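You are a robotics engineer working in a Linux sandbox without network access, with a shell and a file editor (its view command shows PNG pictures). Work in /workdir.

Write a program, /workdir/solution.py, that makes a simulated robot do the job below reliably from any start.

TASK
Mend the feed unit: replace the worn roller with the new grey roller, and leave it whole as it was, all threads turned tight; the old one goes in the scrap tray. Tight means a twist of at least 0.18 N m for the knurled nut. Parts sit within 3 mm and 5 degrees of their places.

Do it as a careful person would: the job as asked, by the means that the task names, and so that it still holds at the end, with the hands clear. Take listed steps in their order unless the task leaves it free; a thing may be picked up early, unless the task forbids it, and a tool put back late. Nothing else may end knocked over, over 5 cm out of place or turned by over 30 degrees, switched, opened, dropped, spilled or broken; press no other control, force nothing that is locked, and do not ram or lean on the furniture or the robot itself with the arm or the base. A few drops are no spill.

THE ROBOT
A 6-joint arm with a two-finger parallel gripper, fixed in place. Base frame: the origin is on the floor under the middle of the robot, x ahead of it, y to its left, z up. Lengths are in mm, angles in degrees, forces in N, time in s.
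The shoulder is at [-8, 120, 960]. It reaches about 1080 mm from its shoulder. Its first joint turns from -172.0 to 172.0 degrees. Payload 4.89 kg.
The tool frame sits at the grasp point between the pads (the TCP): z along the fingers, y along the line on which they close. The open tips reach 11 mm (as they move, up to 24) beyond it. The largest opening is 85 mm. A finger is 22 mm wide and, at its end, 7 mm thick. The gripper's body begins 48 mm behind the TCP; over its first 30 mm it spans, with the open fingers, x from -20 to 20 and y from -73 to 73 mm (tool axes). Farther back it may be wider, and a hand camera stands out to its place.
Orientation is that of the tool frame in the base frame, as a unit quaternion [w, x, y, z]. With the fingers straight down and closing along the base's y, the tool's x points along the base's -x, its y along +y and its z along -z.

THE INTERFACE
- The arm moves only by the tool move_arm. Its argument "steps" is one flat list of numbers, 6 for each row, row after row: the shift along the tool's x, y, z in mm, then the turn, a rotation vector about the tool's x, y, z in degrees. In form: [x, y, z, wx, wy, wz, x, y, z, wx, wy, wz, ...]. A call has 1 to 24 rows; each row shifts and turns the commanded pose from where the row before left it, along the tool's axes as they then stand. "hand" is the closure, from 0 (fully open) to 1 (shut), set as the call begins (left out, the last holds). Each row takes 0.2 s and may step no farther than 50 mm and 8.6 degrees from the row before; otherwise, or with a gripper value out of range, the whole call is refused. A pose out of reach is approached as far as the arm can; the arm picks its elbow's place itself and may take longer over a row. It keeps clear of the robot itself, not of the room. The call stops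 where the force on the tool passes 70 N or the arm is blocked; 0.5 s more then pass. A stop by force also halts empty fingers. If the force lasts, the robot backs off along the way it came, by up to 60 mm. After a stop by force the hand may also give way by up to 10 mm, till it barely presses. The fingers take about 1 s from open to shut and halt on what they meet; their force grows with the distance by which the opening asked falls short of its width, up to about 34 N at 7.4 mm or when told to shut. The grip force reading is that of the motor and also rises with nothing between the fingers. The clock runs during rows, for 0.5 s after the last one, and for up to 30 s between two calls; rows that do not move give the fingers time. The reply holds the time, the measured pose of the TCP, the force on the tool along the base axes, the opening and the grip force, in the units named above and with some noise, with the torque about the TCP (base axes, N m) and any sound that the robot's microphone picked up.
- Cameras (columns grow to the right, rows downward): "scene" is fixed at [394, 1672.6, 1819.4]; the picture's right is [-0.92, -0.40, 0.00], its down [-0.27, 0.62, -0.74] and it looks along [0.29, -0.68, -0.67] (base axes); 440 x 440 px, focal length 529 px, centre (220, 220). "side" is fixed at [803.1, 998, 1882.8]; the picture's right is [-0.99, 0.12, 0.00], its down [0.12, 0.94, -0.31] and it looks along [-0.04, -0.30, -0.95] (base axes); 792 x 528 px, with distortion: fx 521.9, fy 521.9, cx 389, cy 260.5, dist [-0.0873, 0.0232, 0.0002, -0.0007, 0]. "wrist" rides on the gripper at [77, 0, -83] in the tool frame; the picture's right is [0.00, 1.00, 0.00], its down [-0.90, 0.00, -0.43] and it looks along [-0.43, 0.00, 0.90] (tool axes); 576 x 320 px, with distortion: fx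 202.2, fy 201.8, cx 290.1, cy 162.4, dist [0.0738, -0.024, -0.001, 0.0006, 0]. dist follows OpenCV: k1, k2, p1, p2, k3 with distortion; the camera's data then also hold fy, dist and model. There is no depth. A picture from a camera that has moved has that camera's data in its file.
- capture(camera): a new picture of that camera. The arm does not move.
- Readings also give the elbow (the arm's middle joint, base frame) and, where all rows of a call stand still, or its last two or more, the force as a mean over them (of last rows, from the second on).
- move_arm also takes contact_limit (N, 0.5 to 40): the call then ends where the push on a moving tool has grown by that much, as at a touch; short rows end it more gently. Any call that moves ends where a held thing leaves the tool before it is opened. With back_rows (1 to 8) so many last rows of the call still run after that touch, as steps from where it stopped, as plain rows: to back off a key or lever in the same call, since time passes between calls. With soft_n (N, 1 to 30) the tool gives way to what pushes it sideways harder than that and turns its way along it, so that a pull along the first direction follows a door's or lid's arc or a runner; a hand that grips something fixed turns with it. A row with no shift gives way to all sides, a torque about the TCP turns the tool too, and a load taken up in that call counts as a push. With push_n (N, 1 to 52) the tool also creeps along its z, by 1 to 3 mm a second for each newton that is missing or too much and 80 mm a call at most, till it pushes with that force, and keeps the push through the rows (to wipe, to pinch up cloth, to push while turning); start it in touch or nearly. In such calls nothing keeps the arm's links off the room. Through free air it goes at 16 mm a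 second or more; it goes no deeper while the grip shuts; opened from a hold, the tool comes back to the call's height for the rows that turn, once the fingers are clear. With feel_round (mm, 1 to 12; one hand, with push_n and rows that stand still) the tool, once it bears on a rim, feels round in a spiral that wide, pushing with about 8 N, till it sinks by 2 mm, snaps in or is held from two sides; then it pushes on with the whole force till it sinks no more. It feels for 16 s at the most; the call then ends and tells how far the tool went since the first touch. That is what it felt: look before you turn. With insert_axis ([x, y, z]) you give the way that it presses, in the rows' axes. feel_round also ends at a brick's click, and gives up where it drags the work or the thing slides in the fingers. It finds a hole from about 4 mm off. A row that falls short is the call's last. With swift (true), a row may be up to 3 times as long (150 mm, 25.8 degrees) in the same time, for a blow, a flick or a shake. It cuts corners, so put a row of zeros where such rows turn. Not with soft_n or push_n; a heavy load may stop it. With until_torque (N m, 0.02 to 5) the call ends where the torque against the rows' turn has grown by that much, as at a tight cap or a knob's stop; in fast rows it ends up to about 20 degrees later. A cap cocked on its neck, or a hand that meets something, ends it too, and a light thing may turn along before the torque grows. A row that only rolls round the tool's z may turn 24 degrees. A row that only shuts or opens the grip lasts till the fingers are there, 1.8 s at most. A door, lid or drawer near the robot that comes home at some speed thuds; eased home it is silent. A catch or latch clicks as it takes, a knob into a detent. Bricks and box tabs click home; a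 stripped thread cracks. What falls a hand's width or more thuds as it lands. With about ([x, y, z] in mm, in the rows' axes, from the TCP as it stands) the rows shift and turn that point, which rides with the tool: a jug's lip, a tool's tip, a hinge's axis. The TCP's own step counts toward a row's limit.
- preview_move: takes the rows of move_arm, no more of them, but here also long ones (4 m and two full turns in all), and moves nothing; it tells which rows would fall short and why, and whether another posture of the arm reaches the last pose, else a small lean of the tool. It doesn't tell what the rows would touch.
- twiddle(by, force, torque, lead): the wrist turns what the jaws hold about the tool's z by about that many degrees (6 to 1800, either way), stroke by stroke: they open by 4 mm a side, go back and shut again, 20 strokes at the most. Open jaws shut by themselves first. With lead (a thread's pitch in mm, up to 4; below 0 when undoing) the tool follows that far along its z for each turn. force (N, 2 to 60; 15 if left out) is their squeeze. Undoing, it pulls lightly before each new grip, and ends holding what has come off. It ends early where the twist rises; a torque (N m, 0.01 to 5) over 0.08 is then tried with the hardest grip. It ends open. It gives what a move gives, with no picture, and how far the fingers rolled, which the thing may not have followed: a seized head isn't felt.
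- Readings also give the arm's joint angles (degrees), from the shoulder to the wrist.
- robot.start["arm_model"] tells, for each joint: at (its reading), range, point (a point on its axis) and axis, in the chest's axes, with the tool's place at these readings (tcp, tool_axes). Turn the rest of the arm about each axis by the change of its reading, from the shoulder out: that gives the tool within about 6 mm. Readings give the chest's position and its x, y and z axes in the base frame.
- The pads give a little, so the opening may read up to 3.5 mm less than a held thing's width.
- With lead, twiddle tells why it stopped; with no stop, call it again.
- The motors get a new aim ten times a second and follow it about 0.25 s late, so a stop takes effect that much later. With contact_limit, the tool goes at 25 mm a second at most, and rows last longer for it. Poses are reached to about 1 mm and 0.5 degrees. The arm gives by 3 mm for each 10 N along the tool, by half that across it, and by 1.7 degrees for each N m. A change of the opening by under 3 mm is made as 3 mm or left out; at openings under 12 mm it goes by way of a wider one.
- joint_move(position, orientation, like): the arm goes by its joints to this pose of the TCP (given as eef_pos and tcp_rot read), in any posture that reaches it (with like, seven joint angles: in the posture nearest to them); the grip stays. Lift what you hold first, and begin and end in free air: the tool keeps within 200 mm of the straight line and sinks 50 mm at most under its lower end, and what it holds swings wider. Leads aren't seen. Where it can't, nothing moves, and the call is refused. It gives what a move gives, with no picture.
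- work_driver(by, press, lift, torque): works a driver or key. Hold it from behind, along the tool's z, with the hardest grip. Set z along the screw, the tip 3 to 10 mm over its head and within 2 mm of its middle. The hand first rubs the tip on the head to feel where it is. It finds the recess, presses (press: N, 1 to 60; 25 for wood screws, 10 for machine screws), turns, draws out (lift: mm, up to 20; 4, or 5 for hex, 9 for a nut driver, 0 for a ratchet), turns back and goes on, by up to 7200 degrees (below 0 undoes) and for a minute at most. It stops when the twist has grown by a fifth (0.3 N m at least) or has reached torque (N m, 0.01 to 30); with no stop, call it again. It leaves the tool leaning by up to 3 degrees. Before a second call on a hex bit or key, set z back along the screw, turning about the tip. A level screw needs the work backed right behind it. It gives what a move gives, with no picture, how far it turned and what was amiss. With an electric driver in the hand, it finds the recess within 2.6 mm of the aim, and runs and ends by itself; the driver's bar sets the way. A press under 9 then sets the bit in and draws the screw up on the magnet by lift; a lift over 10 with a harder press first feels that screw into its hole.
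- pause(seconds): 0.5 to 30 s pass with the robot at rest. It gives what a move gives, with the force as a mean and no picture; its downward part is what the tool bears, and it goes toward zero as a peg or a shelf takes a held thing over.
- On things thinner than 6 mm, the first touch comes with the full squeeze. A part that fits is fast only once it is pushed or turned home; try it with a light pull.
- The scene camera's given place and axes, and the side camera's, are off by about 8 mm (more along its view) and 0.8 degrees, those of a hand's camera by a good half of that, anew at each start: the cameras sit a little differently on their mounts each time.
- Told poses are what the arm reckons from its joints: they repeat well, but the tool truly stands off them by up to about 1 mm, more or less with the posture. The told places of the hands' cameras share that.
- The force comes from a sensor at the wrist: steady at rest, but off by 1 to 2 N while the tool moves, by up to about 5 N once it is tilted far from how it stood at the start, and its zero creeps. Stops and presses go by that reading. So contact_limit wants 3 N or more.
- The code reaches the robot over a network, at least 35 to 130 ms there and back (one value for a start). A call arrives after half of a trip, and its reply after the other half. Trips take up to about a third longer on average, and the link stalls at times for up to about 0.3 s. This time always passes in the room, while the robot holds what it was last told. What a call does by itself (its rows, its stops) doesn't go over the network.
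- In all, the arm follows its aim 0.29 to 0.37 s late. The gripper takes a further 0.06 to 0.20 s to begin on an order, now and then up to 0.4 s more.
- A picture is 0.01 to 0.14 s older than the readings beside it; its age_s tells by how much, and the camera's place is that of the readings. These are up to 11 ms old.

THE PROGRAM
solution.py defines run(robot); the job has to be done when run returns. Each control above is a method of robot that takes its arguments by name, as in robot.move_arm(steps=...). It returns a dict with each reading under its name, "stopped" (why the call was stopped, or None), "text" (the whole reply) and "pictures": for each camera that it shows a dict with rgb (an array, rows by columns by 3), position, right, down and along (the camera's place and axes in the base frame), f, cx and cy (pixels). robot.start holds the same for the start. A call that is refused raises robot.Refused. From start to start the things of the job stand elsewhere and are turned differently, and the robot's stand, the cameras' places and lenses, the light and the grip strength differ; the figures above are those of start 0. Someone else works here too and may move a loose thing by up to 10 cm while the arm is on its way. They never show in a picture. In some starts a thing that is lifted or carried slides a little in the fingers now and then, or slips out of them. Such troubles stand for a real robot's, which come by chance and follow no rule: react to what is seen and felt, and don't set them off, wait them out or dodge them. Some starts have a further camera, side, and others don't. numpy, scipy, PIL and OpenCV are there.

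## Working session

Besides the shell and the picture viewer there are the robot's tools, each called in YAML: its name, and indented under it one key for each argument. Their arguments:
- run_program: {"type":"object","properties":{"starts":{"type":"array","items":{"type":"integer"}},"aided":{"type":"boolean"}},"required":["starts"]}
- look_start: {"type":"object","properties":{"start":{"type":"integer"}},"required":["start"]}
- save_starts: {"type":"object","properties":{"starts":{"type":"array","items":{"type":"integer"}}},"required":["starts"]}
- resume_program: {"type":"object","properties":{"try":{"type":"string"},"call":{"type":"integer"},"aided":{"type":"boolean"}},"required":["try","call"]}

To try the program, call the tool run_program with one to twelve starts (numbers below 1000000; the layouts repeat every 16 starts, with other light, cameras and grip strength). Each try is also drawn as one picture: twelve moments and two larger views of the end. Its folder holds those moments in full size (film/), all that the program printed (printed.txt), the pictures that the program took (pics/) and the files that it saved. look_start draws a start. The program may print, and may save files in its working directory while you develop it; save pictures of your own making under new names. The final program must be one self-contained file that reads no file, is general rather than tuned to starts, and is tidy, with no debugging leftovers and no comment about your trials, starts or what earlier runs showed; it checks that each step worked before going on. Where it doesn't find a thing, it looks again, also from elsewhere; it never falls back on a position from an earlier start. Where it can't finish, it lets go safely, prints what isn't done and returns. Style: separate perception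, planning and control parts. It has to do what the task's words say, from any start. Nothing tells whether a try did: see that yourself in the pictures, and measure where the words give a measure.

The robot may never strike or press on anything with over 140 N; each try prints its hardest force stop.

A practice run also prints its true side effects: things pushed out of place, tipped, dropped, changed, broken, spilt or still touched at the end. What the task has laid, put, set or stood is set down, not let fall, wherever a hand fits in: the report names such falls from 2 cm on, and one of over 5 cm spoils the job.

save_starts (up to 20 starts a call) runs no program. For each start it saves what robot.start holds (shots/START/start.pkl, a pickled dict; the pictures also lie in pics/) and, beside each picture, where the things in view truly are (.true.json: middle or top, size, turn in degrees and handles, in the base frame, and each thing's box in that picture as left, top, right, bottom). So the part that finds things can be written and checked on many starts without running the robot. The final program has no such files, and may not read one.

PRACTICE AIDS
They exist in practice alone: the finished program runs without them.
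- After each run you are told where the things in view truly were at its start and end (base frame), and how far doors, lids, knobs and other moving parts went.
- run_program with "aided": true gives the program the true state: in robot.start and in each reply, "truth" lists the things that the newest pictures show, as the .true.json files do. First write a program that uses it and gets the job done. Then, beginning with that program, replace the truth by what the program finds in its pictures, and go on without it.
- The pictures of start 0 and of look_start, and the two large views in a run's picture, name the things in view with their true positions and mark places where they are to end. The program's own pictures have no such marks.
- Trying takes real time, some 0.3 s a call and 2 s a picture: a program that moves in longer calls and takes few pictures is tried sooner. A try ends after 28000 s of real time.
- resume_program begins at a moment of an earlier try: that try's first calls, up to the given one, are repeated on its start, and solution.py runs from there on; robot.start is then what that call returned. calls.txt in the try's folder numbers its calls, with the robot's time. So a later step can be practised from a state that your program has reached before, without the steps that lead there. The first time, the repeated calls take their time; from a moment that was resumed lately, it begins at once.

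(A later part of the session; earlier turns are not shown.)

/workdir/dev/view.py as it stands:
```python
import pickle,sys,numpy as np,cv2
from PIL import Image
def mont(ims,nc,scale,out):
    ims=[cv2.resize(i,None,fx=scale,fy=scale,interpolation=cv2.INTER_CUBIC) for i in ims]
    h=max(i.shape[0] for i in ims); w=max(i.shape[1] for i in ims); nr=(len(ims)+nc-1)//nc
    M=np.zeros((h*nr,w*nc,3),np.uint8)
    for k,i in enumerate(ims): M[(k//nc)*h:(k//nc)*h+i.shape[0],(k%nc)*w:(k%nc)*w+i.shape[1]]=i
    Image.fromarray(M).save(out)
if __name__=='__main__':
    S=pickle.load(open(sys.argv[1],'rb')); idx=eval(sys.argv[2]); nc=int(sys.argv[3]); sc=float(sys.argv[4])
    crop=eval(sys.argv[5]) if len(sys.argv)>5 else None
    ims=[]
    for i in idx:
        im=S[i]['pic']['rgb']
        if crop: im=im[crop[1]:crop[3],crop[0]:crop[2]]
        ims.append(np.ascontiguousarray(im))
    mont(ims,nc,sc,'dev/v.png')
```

run_program:
  starts: [1,2]
  aided: true

```text
start 1: the program crashed; ended at 52 s after 37 calls; force stops 0; side effects: fu nut2 is still touched; picture: runs/011_start1/film.png
truly, at the start (base frame, mm): feed unit middle [486.0, 500.0, 831.0], turned -12.0 degrees; drive gear middle [486.0, 500.0, 807.0], turned -12.0 degrees; grey roller middle [606.0, 444.0, 800.0], turned 124.0 degrees; bridge plate middle [486.0, 500.0, 869.0], turned -12.0 degrees; knurled nut middle [435.0, 511.0, 881.0], turned -12.0 degrees; knurled nut middle [537.0, 489.0, 881.0], turned -12.0 degrees; worn roller middle [486.0, 500.0, 832.0], turned -12.0 degrees; scrap top [720.0, 290.0, 784.0], turned -35.0 degrees
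truly, at the end (base frame, mm): feed unit middle [486.0, 500.0, 831.0], turned -12.0 degrees; drive gear middle [486.0, 500.0, 807.0], turned -12.0 degrees; grey roller middle [606.0, 444.0, 800.0], turned 124.0 degrees; brass bush middle [486.0, 500.0, 858.0], turned -12.0 degrees; bridge plate middle [486.0, 500.0, 869.0], turned -12.0 degrees; knurled nut middle [435.0, 511.0, 881.0], turned -12.0 degrees; knurled nut middle [537.0, 489.0, 881.0], turned 56.0 degrees; worn roller middle [486.0, 500.0, 832.0], turned -12.0 degrees; scrap top [720.0, 290.0, 784.0], turned -35.0 degrees; chestnut leather offcut middle [778.0, 566.0, 781.0], turned -95.0 degrees; tan leather offcut middle [569.0, 753.0, 781.0], turned -15.0 degrees; scrap tray middle [720.0, 290.0, 794.0], turned -35.0 degrees; spindle feed knob middle [751.0, 674.0, 808.0], turned to 0.0 degrees (shut -180.0, open 180.0); wide knurled knob middle [714.0, 717.0, 813.0], turned to 0.0 degrees (shut -180.0, open 180.0); skiver switch middle [852.0, 466.0, 831.0], turned to 9.0 degrees (shut 9.0, open -9.0); small knurled knob middle [648.0, 795.0, 839.0], turned to 0.0 degrees (shut -180.0, open 180.0)
truly, parts that move: spindle feed knob turns from -180 (shut) to 180 (open) degrees: 0 at the start, 0 to 0 on the way, 0 at the end; wide knurled knob turns from -180 (shut) to 180 (open) degrees: 0 at the start, 0 to 0 on the way, 0 at the end; skiver switch turns from 9 (shut) to -9 (open) degrees: 9 at the start, 9 to 9 on the way, 9 at the end; brown leather turns from 0 (shut) to 80 (open) degrees: 0.6 at the start, 0.6 to 0.6 on the way, 0.6 at the end; small knurled knob turns from -180 (shut) to 180 (open) degrees: 0 at the start, 0 to 0 on the way, 0 at the end
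centre 36 [-0.6  0.2  0.4] [-0.1  0.  -0.8] [537.2, 489.0, 900.0] [-0.07, 0.07, 0.04] [-0.02, -0.03, 0.02]
centre 126 [-0.1 -0.2  0.1] [0.  0.  0.1] [537.1, 489.1, 900.2] [-0.02, -0.03, 0.04] [0.02, -0.09, 0.05]
centre 36 [ 0.3 -0.7  0. ] [ 0.1 -0.2  0.1] [537.1, 489.0, 900.4] [-0.14, -0.03, 0.03] [-0.14, -0.1, 0.0]
centre 126 [-0.6 -0.1  0.6] [-0.1  0.   0. ] [537.0, 489.1, 900.6] [0.02, -0.03, 0.05] [-0.03, -0.04, 0.06]
undo 3:0.02 6:-0.01 9:0.00 12:0.00 15:0.00 18:-0.02 21:0.00 24:0.00 27:0.02 30:0.01 33:0.00 36:-0.01
Traceback (most recent call last):
  File "solution.py", line 75, in run
    if r['sound']: log.append(str(r['sound']))
       ~^^^^^^^^^
KeyError: 'sound'

start 2: the program crashed; ended at 53 s after 37 calls; force stops 0; side effects: fu nut2 is still touched; picture: runs/011_start2/film.png
truly, at the start (base frame, mm): feed unit middle [606.0, 581.0, 831.0], turned -48.0 degrees; drive gear middle [606.0, 581.0, 807.0], turned -48.0 degrees; grey roller middle [727.0, 600.0, 800.0], turned 108.0 degrees; brass bush middle [606.0, 581.0, 858.0], turned -48.0 degrees; bridge plate middle [606.0, 581.0, 869.0], turned -48.0 degrees; knurled nut middle [571.0, 619.0, 881.0], turned -48.0 degrees; knurled nut middle [641.0, 542.0, 881.0], turned -48.0 degrees; worn roller middle [606.0, 581.0, 832.0], turned -48.0 degrees; scrap top [833.0, 364.0, 784.0], turned -15.0 degrees
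truly, at the end (base frame, mm): feed unit middle [606.0, 581.0, 831.0], turned -48.0 degrees; drive gear middle [606.0, 581.0, 807.0], turned -48.0 degrees; grey roller middle [727.0, 600.0, 800.0], turned 108.0 degrees; brass bush middle [606.0, 581.0, 858.0], turned -48.0 degrees; bridge plate middle [606.0, 581.0, 869.0], turned -48.0 degrees; knurled nut middle [571.0, 619.0, 881.0], turned -48.0 degrees; knurled nut middle [641.0, 542.0, 881.0], turned 19.0 degrees; worn roller middle [606.0, 581.0, 832.0], turned -48.0 degrees; scrap top [833.0, 364.0, 784.0], turned -15.0 degrees; scrap tray middle [833.0, 364.0, 794.0], turned -15.0 degrees; chestnut leather offcut middle [884.0, 672.0, 781.0], turned -95.0 degrees; skiver switch middle [958.0, 572.0, 831.0], turned to 9.0 degrees (shut 9.0, open -9.0); spindle feed knob middle [857.0, 780.0, 808.0], turned to 0.0 degrees (shut -180.0, open 180.0); tan leather offcut middle [675.0, 859.0, 781.0], turned -15.0 degrees; wide knurled knob middle [820.0, 823.0, 813.0], turned to 0.0 degrees (shut -180.0, open 180.0); speed dial middle [993.0, 535.0, 834.0], turned to -45.0 degrees (shut -45.0, open 45.0)
truly, parts that move: skiver switch turns from 9 (shut) to -9 (open) degrees: 9 at the start, 9 to 9 on the way, 9 at the end; spindle feed knob turns from -180 (shut) to 180 (open) degrees: 0 at the start, 0 to 0 on the way, 0 at the end; wide knurled knob turns from -180 (shut) to 180 (open) degrees: 0 at the start, 0 to 0 on the way, 0 at the end; speed dial turns from -45 (shut) to 45 (open) degrees: -45 at the start, -45 to -45 on the way, -45 at the end
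centre 33 [-0.1  0.3  0. ] [-0.1  0.1  0.1] [640.8, 542.0, 900.7] [0.02, 0.04, 0.01] [0.03, 0.05, 0.01]
centre 123 [-0.3 -0.1  0.2] [0.  0.  0.1] [641.0, 541.9, 900.2] [-0.02, 0.0, -0.01] [-0.03, -0.02, -0.03]
centre 33 [-0.6  0.9  0.6] [-0.1  0.2  0. ] [640.9, 542.0, 900.1] [0.0, 0.01, -0.01] [-0.04, 0.01, -0.02]
centre 123 [0.2 0.1 0.7] [0.1 0.1 0.1] [641.0, 542.0, 900.3] [0.0, -0.02, 0.0] [0.0, 0.0, -0.01]
undo 3:-0.04 6:-0.07 9:-0.05 12:-0.02 15:-0.02 18:-0.03 21:-0.02 24:0.00 27:-0.04 30:-0.04 32:-0.02 35:-0.02
Traceback (most recent call last):
  File "solution.py", line 75, in run
    if r['sound']: log.append(str(r['sound']))
       ~^^^^^^^^^
KeyError: 'sound'
```

```bash
cd /workdir; sed -i "s/        if r\['sound'\]: log.append(str(r\['sound'\]))/        if 'heard' in r['text'] and r.get('heard'): log.append(str(r.get('heard')))/" solution.py; echo "    print(list(a.last))" >> solution.py; grep -n heard solution.py
```

```text
75:        if 'heard' in r['text'] and r.get('heard'): log.append(str(r.get('heard')))
```

run_program:
  starts: [2,15]
  aided: true

```text
start 2: the program ran to its end; ended at 107 s after 96 calls; force stops 0; side effects: none; picture: runs/012_start2/film.png
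truly, at the start (base frame, mm): feed unit middle [606.0, 581.0, 831.0], turned -48.0 degrees; drive gear middle [606.0, 581.0, 807.0], turned -48.0 degrees; grey roller middle [727.0, 600.0, 800.0], turned 108.0 degrees; brass bush middle [606.0, 581.0, 858.0], turned -48.0 degrees; bridge plate middle [606.0, 581.0, 869.0], turned -48.0 degrees; knurled nut middle [571.0, 619.0, 881.0], turned -48.0 degrees; knurled nut middle [641.0, 542.0, 881.0], turned -48.0 degrees; worn roller middle [606.0, 581.0, 832.0], turned -48.0 degrees; scrap top [833.0, 364.0, 784.0], turned -15.0 degrees
truly, at the end (base frame, mm): feed unit middle [606.0, 581.0, 831.0], turned -48.0 degrees; drive gear middle [606.0, 581.0, 807.0], turned -48.0 degrees; grey roller middle [727.0, 600.0, 800.0], turned 108.0 degrees; brass bush middle [606.0, 581.0, 858.0], turned -48.0 degrees; bridge plate middle [606.0, 581.0, 869.0], turned -48.0 degrees; knurled nut middle [571.0, 619.0, 881.0], turned -48.0 degrees; knurled nut middle [641.0, 542.0, 881.0], turned -57.0 degrees; worn roller middle [606.0, 581.0, 832.0], turned -48.0 degrees; scrap top [833.0, 364.0, 784.0], turned -15.0 degrees; scrap tray middle [833.0, 364.0, 794.0], turned -15.0 degrees; chestnut leather offcut middle [884.0, 672.0, 781.0], turned -95.0 degrees; skiver switch middle [958.0, 572.0, 831.0], turned to 9.0 degrees (shut 9.0, open -9.0); spindle feed knob middle [857.0, 780.0, 808.0], turned to 0.0 degrees (shut -180.0, open 180.0); wide knurled knob middle [820.0, 823.0, 813.0], turned to 0.0 degrees (shut -180.0, open 180.0); speed dial middle [993.0, 535.0, 834.0], turned to -45.0 degrees (shut -45.0, open 45.0); tan leather offcut middle [675.0, 859.0, 781.0], turned -15.0 degrees
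truly, parts that move: skiver switch turns from 9 (shut) to -9 (open) degrees: 9 at the start, 9 to 9 on the way, 9 at the end; spindle feed knob turns from -180 (shut) to 180 (open) degrees: 0 at the start, 0 to 0 on the way, 0 at the end; wide knurled knob turns from -180 (shut) to 180 (open) degrees: 0 at the start, 0 to 0 on the way, 0 at the end; speed dial turns from -45 (shut) to 45 (open) degrees: -45 at the start, -45 to -45 on the way, -45 at the end
centre 33 [0.1 0.8 0.2] [-0.1  0.2  0.2] [641.3, 542.4, 900.8] [-0.06, 0.02, 0.0] [-0.16, 0.03, 0.02]
centre 123 [-2.1 -1.5  0.8] [-0.5 -0.3  0. ] [640.9, 542.0, 900.7] [-0.09, 0.0, -0.01] [-0.14, 0.13, -0.03]
centre 33 [-0.5  0.9  0.5] [-0.1  0.2  0.1] [640.9, 542.1, 900.9] [-0.05, 0.0, -0.01] [-0.02, 0.03, -0.02]
centre 123 [ 0.8  0.  -0.3] [ 0.  0. -1.] [641.0, 541.9, 900.0] [-0.09, 0.01, 0.01] [-0.08, 0.09, 0.01]
undo 3:-0.06 6:-0.05 9:-0.03 12:-0.03 15:-0.04 18:-0.04 21:-0.01 24:-0.03 27:-0.04 30:-0.03 32:-0.03 35:-0.03
tight 67:0.01 63:0.02 60:0.02 57:0.00 54:0.03 51:0.02 48:0.00 45:0.04 42:0.02 39:0.01 36:0.01 33:0.01 30:0.03 27:0.03 24:0.04 21:0.04 18:0.03 15:0.01 12:0.02 9:0.02 6:0.03 3:0.04 0:0.06 -2:0.07 -5:0.06 -8:0.10 -11:0.09 -14:0.14 -17:0.10 -20:0.13 -23:0.17 -26:0.22 -29:0.24 -32:0.32
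[[-0.02, 0.09, 0.16], [-0.04, 0.12, 0.1], [0.04, 0.06, 0.1]] [0.3, -0.1, 0.5] [0.0, -0.013, 1.0, 0.0] 40.1
[0.1, 0.05, 0.0]
undo again 1:-0.26 3:-0.21 5:-0.19 7:-0.16 9:-0.13 11:-0.15 13:-0.09 15:-0.11
['stopped', 'text', 'time', 'eef_pos', 'tcp_rot', 'force', 'moment', 'opening', 'grip_force', 'joint angles', 'elbow', "joints allow a turn about the tool's z of", 'chest position', 'chest axes', 'truth', 'pictures']

start 15: the program ran to its end; ended at 125 s after 112 calls; force stops 0; side effects: none; picture: runs/012_start15/film.png
truly, at the start (base frame, mm): feed unit middle [635.0, 507.0, 831.0], turned -63.0 degrees; drive gear middle [635.0, 507.0, 807.0], turned -63.0 degrees; grey roller middle [725.0, 405.0, 800.0], turned 130.0 degrees; bridge plate middle [635.0, 507.0, 869.0], turned -63.0 degrees; knurled nut middle [611.0, 553.0, 881.0], turned -63.0 degrees; knurled nut middle [659.0, 461.0, 881.0], turned -63.0 degrees; worn roller middle [635.0, 507.0, 832.0], turned -63.0 degrees; scrap top [772.0, 271.0, 784.0], turned -58.0 degrees
truly, at the end (base frame, mm): feed unit middle [635.0, 507.0, 831.0], turned -63.0 degrees; drive gear middle [635.0, 507.0, 807.0], turned -63.0 degrees; grey roller middle [725.0, 405.0, 800.0], turned 130.0 degrees; bridge plate middle [635.0, 507.0, 869.0], turned -63.0 degrees; knurled nut middle [611.0, 553.0, 881.0], turned -63.0 degrees; knurled nut middle [659.0, 461.0, 881.0], turned -86.0 degrees; worn roller middle [635.0, 507.0, 832.0], turned -63.0 degrees; scrap top [772.0, 271.0, 784.0], turned -58.0 degrees; foot lift lever middle [754.0, 764.0, 1037.0], turned to -0.0 degrees (shut 0.0, open 60.0); spindle feed knob middle [822.0, 603.0, 808.0], turned to 0.0 degrees (shut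 -180.0, open 180.0); wide knurled knob middle [785.0, 646.0, 813.0], turned to 0.0 degrees (shut -180.0, open 180.0); chestnut leather offcut middle [848.0, 495.0, 781.0], turned -95.0 degrees; brown leather middle [713.0, 742.0, 879.0], turned to 0.6 degrees (shut 0.0, open 80.0); small knurled knob middle [719.0, 724.0, 839.0], turned to 0.0 degrees (shut -180.0, open 180.0); scrap tray middle [772.0, 271.0, 794.0], turned -58.0 degrees; tan leather pocket middle [733.0, 762.0, 892.0], turned -45.0 degrees
truly, parts that move: spindle feed knob turns from -180 (shut) to 180 (open) degrees: 0 at the start, 0 to 0 on the way, 0 at the end; wide knurled knob turns from -180 (shut) to 180 (open) degrees: 0 at the start, 0 to 0 on the way, 0 at the end; brown leather turns from 0 (shut) to 80 (open) degrees: 0.6 at the start, 0.6 to 0.6 on the way, 0.6 at the end; small knurled knob turns from -180 (shut) to 180 (open) degrees: 0 at the start, 0 to 0 on the way, 0 at the end; foot lift lever turns from 0 (shut) to 60 (open) degrees: -0 at the start, -0 to -0 on the way, -0 at the end; skiver switch turns from 9 (shut) to -9 (open) degrees: 9 at the start, 9 to 9 on the way, 9 at the end
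centre 28 [-0.2 -0.1  0.2] [-0.1  0.1  0.1] [658.7, 461.0, 900.6] [0.01, -0.01, 0.01] [0.08, -0.01, 0.02]
centre 118 [-2.5  0.2  0.4] [-0.6 -0.4  0. ] [658.1, 460.7, 900.1] [0.04, -0.01, -0.01] [0.04, 0.09, -0.01]
centre 28 [-0.9  1.4  0.4] [-0.1  0.2  0.1] [658.7, 461.1, 900.0] [0.06, -0.03, 0.02] [0.06, -0.06, 0.02]
centre 118 [-2.2 -1.6  0.6] [-1.  -0.4  0.2] [657.7, 460.9, 900.4] [0.05, -0.02, 0.01] [0.05, 0.07, 0.0]
undo 3:-0.05 6:-0.05 9:-0.03 12:-0.01 15:-0.03 18:-0.04 21:-0.04 24:-0.03 27:-0.03 30:-0.03 33:-0.01 36:-0.02
tight 67:0.05 64:0.02 61:0.03 58:0.03 55:0.02 52:0.01 49:0.03 46:0.05 43:0.03 40:0.01 37:0.03 34:0.03 31:0.05 28:0.05 25:0.04 22:0.02 19:0.03 16:0.02 13:0.02 10:0.05 7:0.06 4:0.08 1:0.06 -1:0.06 -4:0.08 -7:0.10 -10:0.12 -13:0.14 -16:0.23 -19:0.20 -22:0.29 -25:0.23 -28:0.22 -31:0.20 -34:0.10 -37:0.21 -40:0.28 -43:0.33 -46:0.41 -49:0.44 -52:0.48 -56:0.49 -59:0.50 -62:0.45 -65:0.42 -68:0.32 -71:0.24 -74:0.23 -77:0.15 -80:0.09
[[0.03, -0.03, 0.0], [-0.07, 0.1, -0.08], [0.1, -0.18, -0.06]] [0.2, 0.2, -0.5] [0.0, 0.44, 0.898, -0.002] 43.5
[-0.03, 0.02, 0.0]
undo again 2:-0.43 4:-0.46 6:-0.37 8:-0.36 10:-0.30 12:-0.25 14:-0.30 16:-0.26
['stopped', 'text', 'time', 'eef_pos', 'tcp_rot', 'force', 'moment', 'opening', 'grip_force', 'joint angles', 'elbow', "joints allow a turn about the tool's z of", 'chest position', 'chest axes', 'truth', 'pictures']
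```

```bash
cd /workdir; python3 - <<'E'
import pickle,sys,numpy as np,cv2
sys.path.insert(0,'dev')
from view import mont
from scipy.spatial.transform import Rotation as Rot
S=pickle.load(open('runs/012_start2/shots.pkl','rb'))
ims=[]
for s in S:
    p=s['pic']; r=s['reading']; q=r['tcp_rot']; R=Rot.from_quat([q[1],q[2],q[3],q[0]]).as_matrix(); t=np.array(r['eef_pos'])
    def pr(X):
        d=X-p['position']; x=d@p['right']/(d@p['along']); y=d@p['down']/(d@p['along'])
        if 'dist' in p:
            k=p['dist']; r2=x*x+y*y; g=1+k[0]*r2+k[1]*r2*r2; x*=g; y*=g
        return np.array([p['cx']+p['f']*x,p['cy']+p['f']*y])
    c=pr(t+[0,0,100]); print(p['position'],c,np.linalg.norm(t-p['position']),p['f'],p['rgb'].shape)
    h=int(p['f']*230/np.linalg.norm(t+[0,0,100]-p['position'])); sc=300/h
    M=np.array([[sc,0,300-sc*c[0]],[0,sc,300-sc*c[1]]])
    im=cv2.warpAffine(p['rgb'],M,(600,600),flags=cv2.INTER_CUBIC)
    im=(255*(im/255.)**0.6).astype(np.uint8)
    for L,col in (([(0,0,0),(0,0,-240)],(255,0,0)),([(-100,0,-83),(100,0,-83)],(0,255,0)),([(0,-73,-48),(0,73,-48)],(0,0,255))):
        a,b=[tuple(np.int32((pr(t+R@np.array(x))-c)*sc+300)) for x in L]; cv2.line(im,a,b,col,1)
    ims.append(im)
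mont([ims[i] for i in (0,2,4,1,3,5)],3,1,'dev/v.png')
E
```

```text
[ 177.  -315.6 1188.3] [165.43374361 103.49695545] 984.7581276638441 604.4 (440, 440, 3)
[ 490.4 1678.3 1578.9] [507.36646258  90.40906177] 1262.0527564250235 635.9 (528, 792, 3)
[ 177.  -315.6 1188.3] [165.43504368 103.56139749] 984.7721259255868 604.4 (440, 440, 3)
[ 490.4 1678.3 1578.9] [507.36096109  90.46084558] 1262.094627989518 635.9 (528, 792, 3)
[ 177.  -315.6 1188.3] [165.29761787 103.56766132] 984.5437623589924 604.4 (440, 440, 3)
[ 490.4 1678.3 1578.9] [507.53140539  90.46238236] 1262.1489412902108 635.9 (528, 792, 3)
```

View /workdir/dev/v.png

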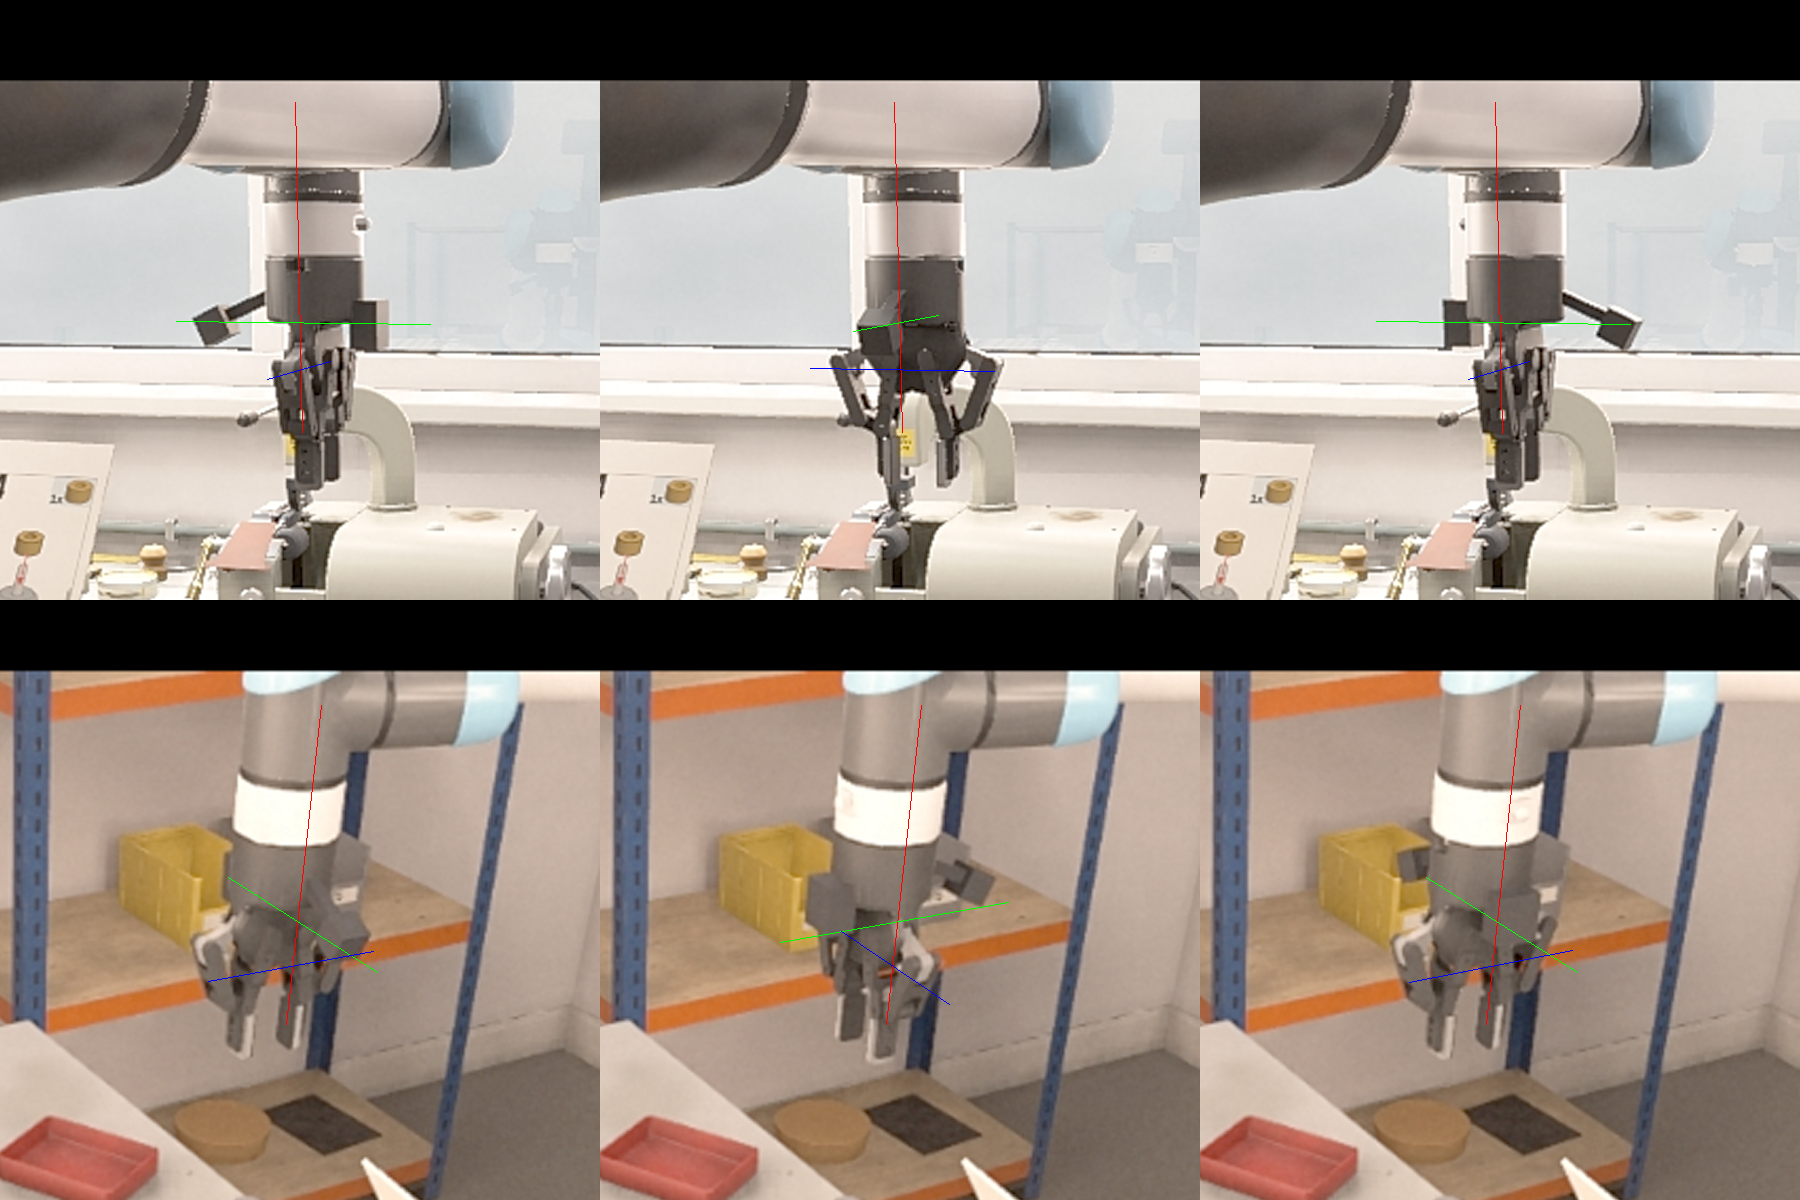

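```bash
cd /workdir; python3 - <<'E'
import pickle
for n in ('002','006','007','008'):
    S=pickle.load(open(f'runs/{n}_start0/shots.pkl','rb')); print(n,[(i,s['tag']) for i,s in enumerate(S)])
S=pickle.load(open('runs/009_start21/shots.pkl','rb'))
print({k:v for k,v in S[10]['pic'].items() if k!='rgb'}); print({k:v for k,v in S[10]['reading'].items() if k!='text'})
E
python3 dev/view.py runs/009_start21/shots.pkl "[10,11]" 2 4 "(190,20,420,240)"
```

```text
002 [(0, 'high'), (1, 'mid'), (2, 'low'), (3, 'lean'), (4, 'lean2'), (5, 'roller'), (6, 'roller'), (7, 'leaflet'), (8, 'leaflet'), (9, 'leaflet')]
006 [(0, 'stroke'), (1, 'stroke'), (2, 'stroke'), (3, 'pull'), (4, 'pull'), (5, 'preplace'), (6, 'placed'), (7, 'stroke'), (8, 'stroke'), (9, 'stroke'), (10, 'pull'), (11, 'pull'), (12, 'preplace'), (13, 'placed'), (14, 'prepick'), (15, 'picked'), (16, 'lifted'), (17, 'preplace'), (18, 'placed'), (19, 'prepick'), (20, 'picked'), (21, 'lifted'), (22, 'preplace'), (23, 'placed'), (24, 'prepick'), (25, 'picked'), (26, 'lifted'), (27, 'preplace'), (28, 'placed'), (29, 'prepick'), (30, 'picked'), (31, 'lifted'), (32, 'preins'), (33, 'ins'), (34, 'done'), (35, 'prepick'), (36, 'picked'), (37, 'lifted'), (38, 'preins'), (39, 'ins'), (40, 'done'), (41, 'prepick'), (42, 'picked'), (43, 'lifted'), (44, 'preins'), (45, 'ins'), (46, 'done'), (47, 'prepick'), (48, 'picked'), (49, 'lifted'), (50, 'preins'), (51, 'ins'), (52, 'stroke'), (53, 'stroke'), (54, 'stroke'), (55, 'snug'), (56, 'tight'), (57, 'prepick'), (58, 'picked'), (59, 'lifted'), (60, 'preins'), (61, 'ins'), (62, 'stroke'), (63, 'stroke'), (64, 'stroke'), (65, 'snug'), (66, 'tight'), (67, 'end')]
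007 [(0, 'prepick'), (1, 'picked'), (2, 'lifted'), (3, 'placed'), (4, 'prepick'), (5, 'picked'), (6, 'lifted'), (7, 'bare'), (8, 'placed'), (9, 'bare'), (10, 'prepick'), (11, 'picked'), (12, 'lifted'), (13, 'preins'), (14, 'ins'), (15, 'done'), (16, 'prepick'), (17, 'picked'), (18, 'lifted'), (19, 'preins'), (20, 'ins'), (21, 'done'), (22, 'prepick'), (23, 'picked'), (24, 'lifted'), (25, 'preins'), (26, 'ins'), (27, 'felt')]
008 [(0, 'plateon'), (1, 'prepick'), (2, 'picked'), (3, 'lifted'), (4, 'preins'), (5, 'ins'), (6, 'stroke'), (7, 'stroke'), (8, 'stroke'), (9, 'snug'), (10, 'tight'), (11, 'tight'), (12, 'end')]
{'position': array([ 619.1,  580.2, 1028.7]), 'right': array([-0.9821,  0.1887,  0.0015]), 'down': array([0.1708, 0.8852, 0.4328]), 'along': array([ 0.0804,  0.4252, -0.9016]), 'f': 202.2, 'cx': 290.1, 'cy': 162.4, 'fy': 201.8, 'dist': array([ 0.0738, -0.024 , -0.001 ,  0.0006,  0.    ]), 'model': 'radial', 'age_s': 0.086}
{'stopped': None, 'time': 23.3, 'eef_pos': [632.7, 657.2, 946.0], 'tcp_rot': [0.001, -0.637, 0.771, 0.002], 'force': [0.5, 0.4, 0.2], 'moment': [-0.06, 0.07, -0.01], 'opening': 40.0, 'grip_force': 0.0, 'joint angles': [40.0, 60.4, 0.0, 27.0, 87.5, 89.8, -39.1], 'elbow': [338.0, 243.2, 1170.1], "joints allow a turn about the tool's z of": [210.0, -130.0], 'chest position': [0.1, -0.1, 960.0], 'chest axes': [[1.0, 0.0, 0.0], [0.0, 1.0, 0.0], [0.0, 0.0, 1.0]]}
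```

View /workdir/dev/v.png

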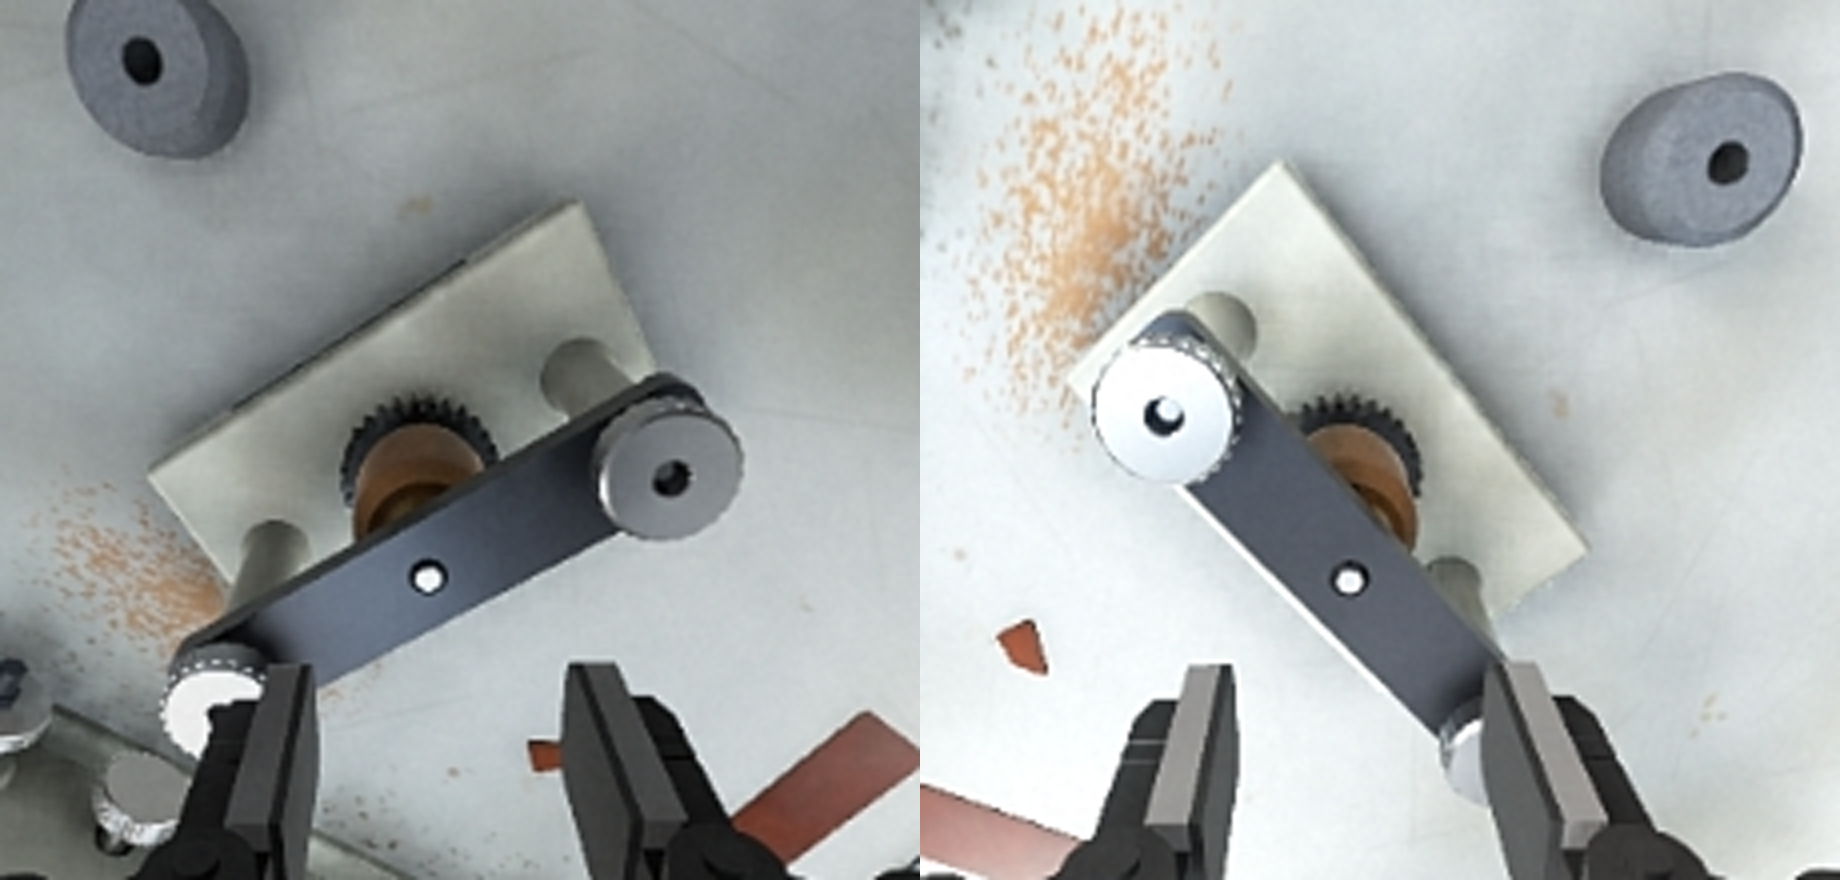

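```bash
cd /workdir; python3 - <<'E'
import pickle,sys,numpy as np
sys.path.insert(0,'dev')
from view import mont
A=pickle.load(open('runs/007_start0/shots.pkl','rb')); B=pickle.load(open('runs/008_start0/shots.pkl','rb'))
L=[A[7],A[9],A[15],A[21],A[22],A[23],A[25],B[0],B[1],B[2],B[4],A[16]]
mont([np.ascontiguousarray(s['pic']['rgb'][50:270,180:400]) for s in L],4,2.15,'dev/v.png')
E
```

```text
(no output)
```

View /workdir/dev/v.png

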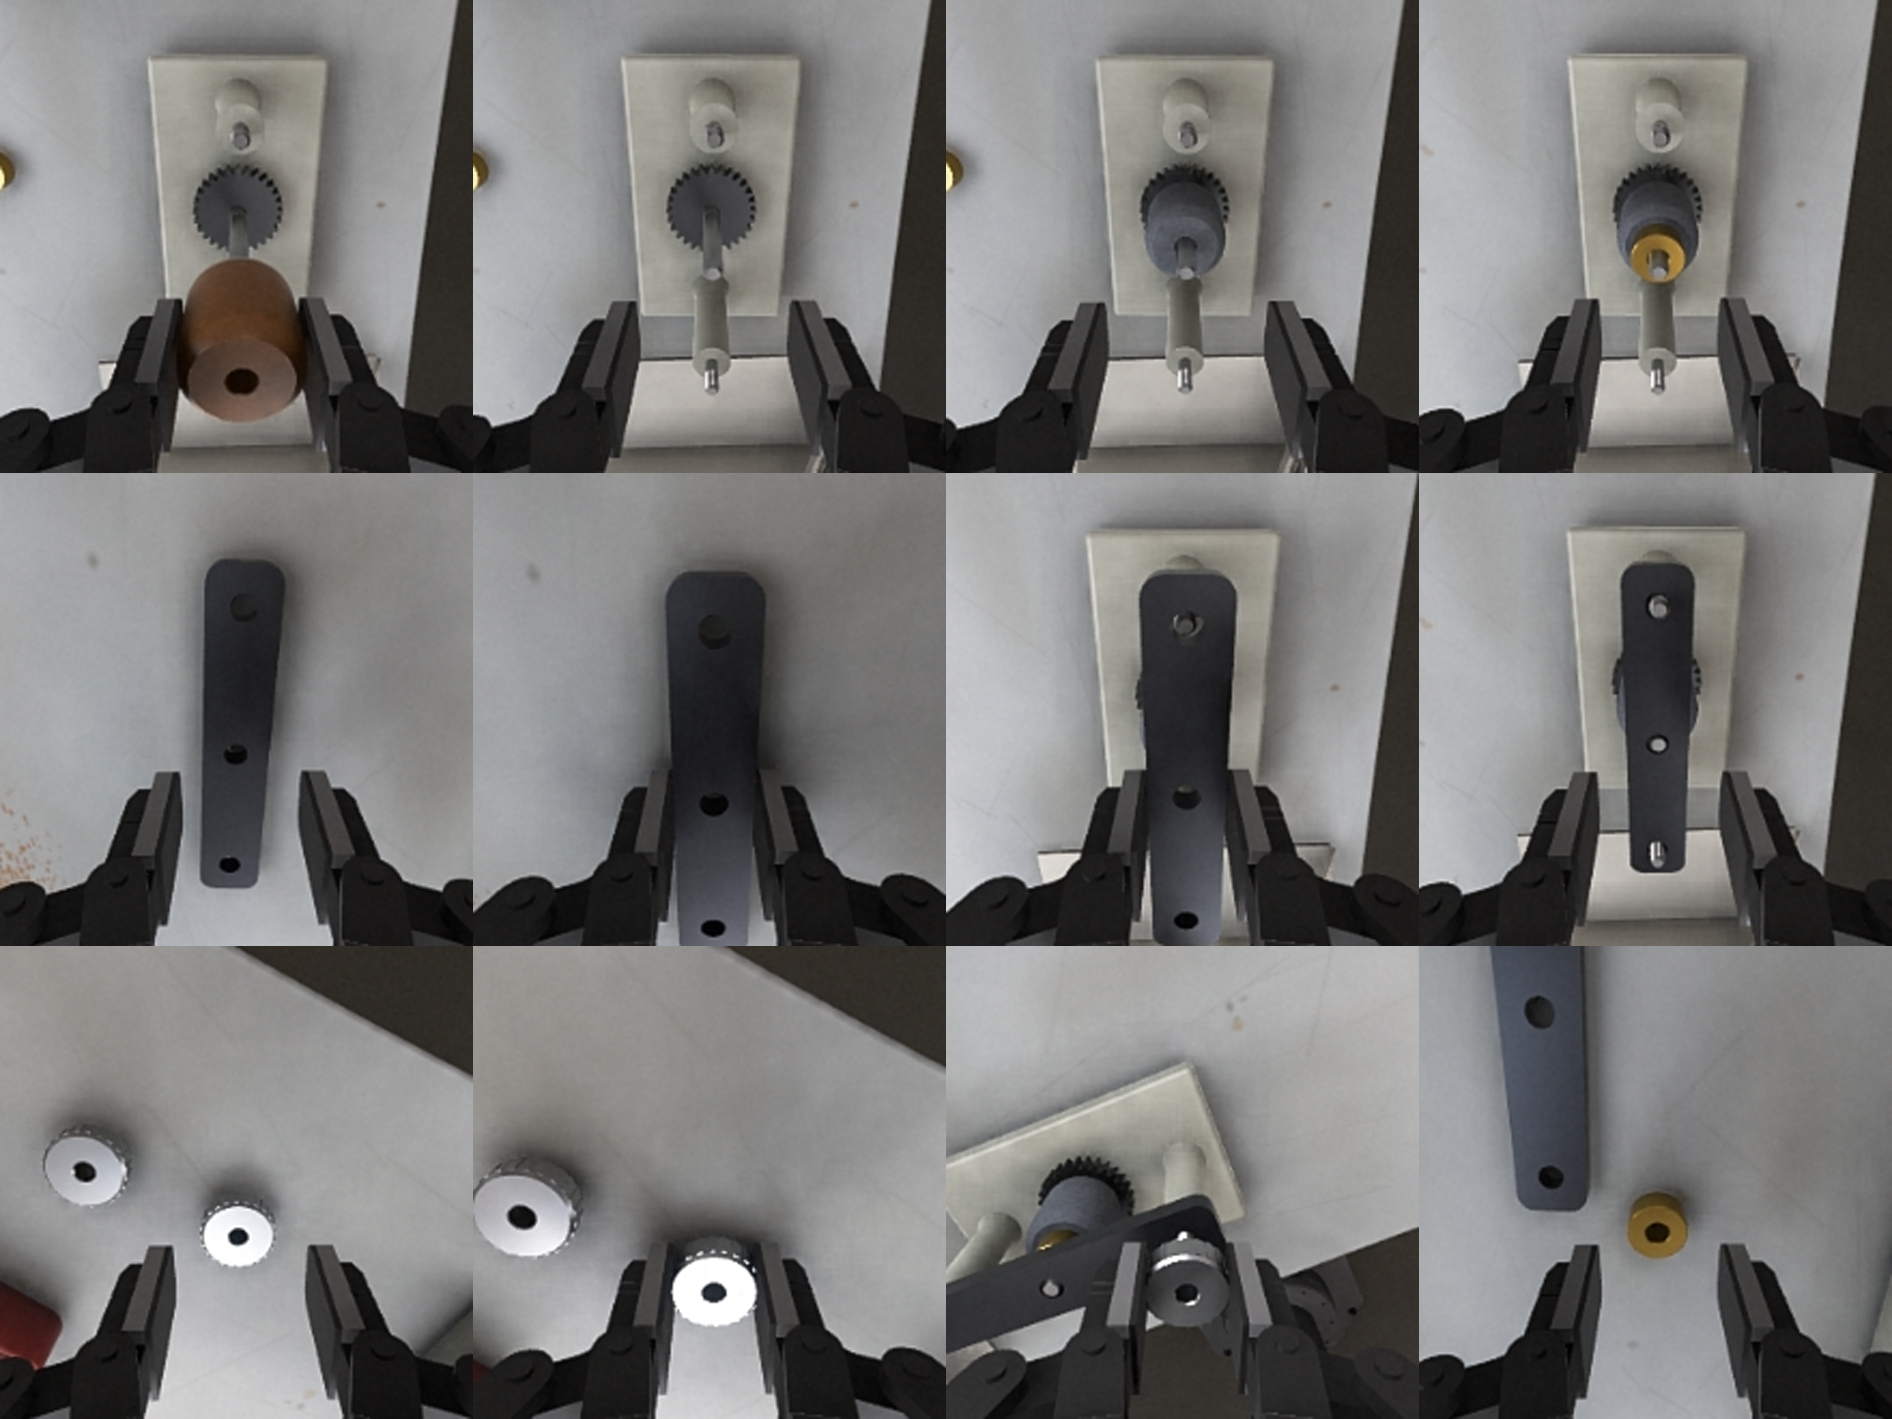

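```bash
cd /workdir; python3 - <<'E'
import pickle,numpy as np
np.set_printoptions(suppress=True,precision=3)
for s in (0,7):
    d=pickle.load(open(f'shots/{s}/start.pkl','rb'))
    print(d['arm_model']); print(list(d)); print({k:v for k,v in d['pictures']['wrist'].items() if k!='rgb'})
E
grep -rh "heard" runs/009_start1[67]/printed.txt | head -3 | cut -c1-400; grep -rh "feel" -A1 runs/007_start0/printed.txt | cut -c1-600 | head
```

```text
{'at': [29.46, 10.6, 0.0, 90.38, 100.98, 90.01, 29.44], 'range': [[-170.0, 170.0], [-95.0, 112.0], [0.0, 0.0], [2.0, 164.0], [-66.0, 273.0], [-170.0, 170.0], [-175.0, 175.0]], 'point': [[60.0, 0.0, 0.0], [-7.9, 120.2, 0.0], [-7.9, 120.2, 0.0], [124.6, 44.5, 417.7], [459.7, 233.8, 343.1], [397.2, 344.4, 343.1], [484.3, 393.6, 243.1]], 'axis': [[0.0, 0.0, 1.0], [-0.4918, 0.8707, 0.0], [0.0, 0.0, 0.0], [-0.4918, 0.8707, 0.0], [0.4918, -0.8707, 0.0], [-0.8707, -0.4918, 0.0], [0.0001, -0.0002, -1.0]], 'slides': [False, False, False, False, False, False, False], 'tcp': [484.3, 393.5, 101.0], 'tool_axes': [[-1.0, -0.0003, -0.0001], [-0.0003, 1.0, -0.0002], [0.0001, -0.0002, -1.0]]}
['stopped', 'text', 'time', 'eef_pos', 'tcp_rot', 'force', 'moment', 'opening', 'grip_force', 'joint angles', 'elbow', 'chest position', 'chest axes', 'pictures', 'arm_model']
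{'position': array([ 406.3,  393.6, 1145.1]), 'right': array([ 0.,  1., -0.]), 'down': array([0.903, 0.   , 0.43 ]), 'along': array([ 0.43 , -0.   , -0.903]), 'f': 202.2, 'cx': 290.1, 'cy': 162.4, 'fy': 201.8, 'dist': array([ 0.074, -0.024, -0.001,  0.001,  0.   ]), 'model': 'radial', 'age_s': 0.05}
{'at': [-72.07, -7.4, 0.0, 111.45, 104.12, 89.98, -72.03], 'range': [[-170.0, 170.0], [-95.0, 112.0], [0.0, 0.0], [2.0, 164.0], [-66.0, 273.0], [-170.0, 170.0], [-175.0, 175.0]], 'point': [[60.0, 0.0, 0.0], [191.3, 42.5, 0.0], [191.3, 42.5, 0.0], [49.8, 54.2, 421.5], [166.9, -307.6, 326.3], [287.7, -268.5, 326.3], [318.5, -363.7, 226.4]], 'axis': [[0.0, 0.0, 1.0], [0.9514, 0.3078, 0.0], [0.0, 0.0, 0.0], [0.9514, 0.3078, 0.0], [-0.9514, -0.3078, 0.0], [-0.3078, 0.9514, -0.0011], [0.0006, -0.001, -1.0]], 'slides': [False, False, False, False, False, False, False], 'tcp': [318.6, -363.8, 84.3], 'tool_axes': [[-1.0, 0.0008, -0.0006], [0.0008, 1.0, -0.001], [0.0006, -0.001, -1.0]]}
['stopped', 'text', 'time', 'eef_pos', 'tcp_rot', 'force', 'moment', 'opening', 'grip_force', 'joint angles', 'elbow', 'chest position', 'chest axes', 'pictures', 'arm_model']
{'position': array([ 240.7, -364.2, 1128.1]), 'right': array([ 0.001,  1.   , -0.001]), 'down': array([ 0.903, -0.001,  0.43 ]), 'along': array([ 0.43 , -0.001, -0.903]), 'f': 202.2, 'cx': 290.1, 'cy': 162.4, 'fy': 201.8, 'dist': array([ 0.074, -0.024, -0.001,  0.001,  0.   ]), 'model': 'radial', 'age_s': 0.101}
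joint angles: [25.8, 48.2, 0.0, 50.1, 98.2, 90.0, -109.5] | joints allow a turn about the tool's z of: [280.0, -60.0] | heard: thud | stopped in row 4: the held thing left the tool; the commanded pose is now the measured one
joint angles: [14.8, 33.2, 0.0, 75.8, 109.0, 89.8, -125.0] | joints allow a turn about the tool's z of: [300.0, -50.0] | heard: thud | stopped in row 5: the held thing left the tool; the commanded pose is now the measured one
feel t 388.1 pos [580.0, 524.2, 893.6] rot [-0.002, 0.909, -0.416, 0.001] F [-1.2, 0.3, 2.2] M [-0.22, -0.22, -0.06] open 23.9 34.1 stop stopped in row 2: it sank and bears again, or is held from two sides; the commanded pose is now the measured one []
mean force: [-2.63, 1.62, 3.2] | joint angles: [34.8, 38.7, 0.0, 74.8, 113.7, 89.9, -96.1] | joints allow a turn about the tool's z of: [270.0, -80.0] | the tool went since the first touch: [-0.8, 0.0, -8.6] | stopped in row 2: it sank and bears again, or is held from two sides; the commanded pose is now the measured one
```

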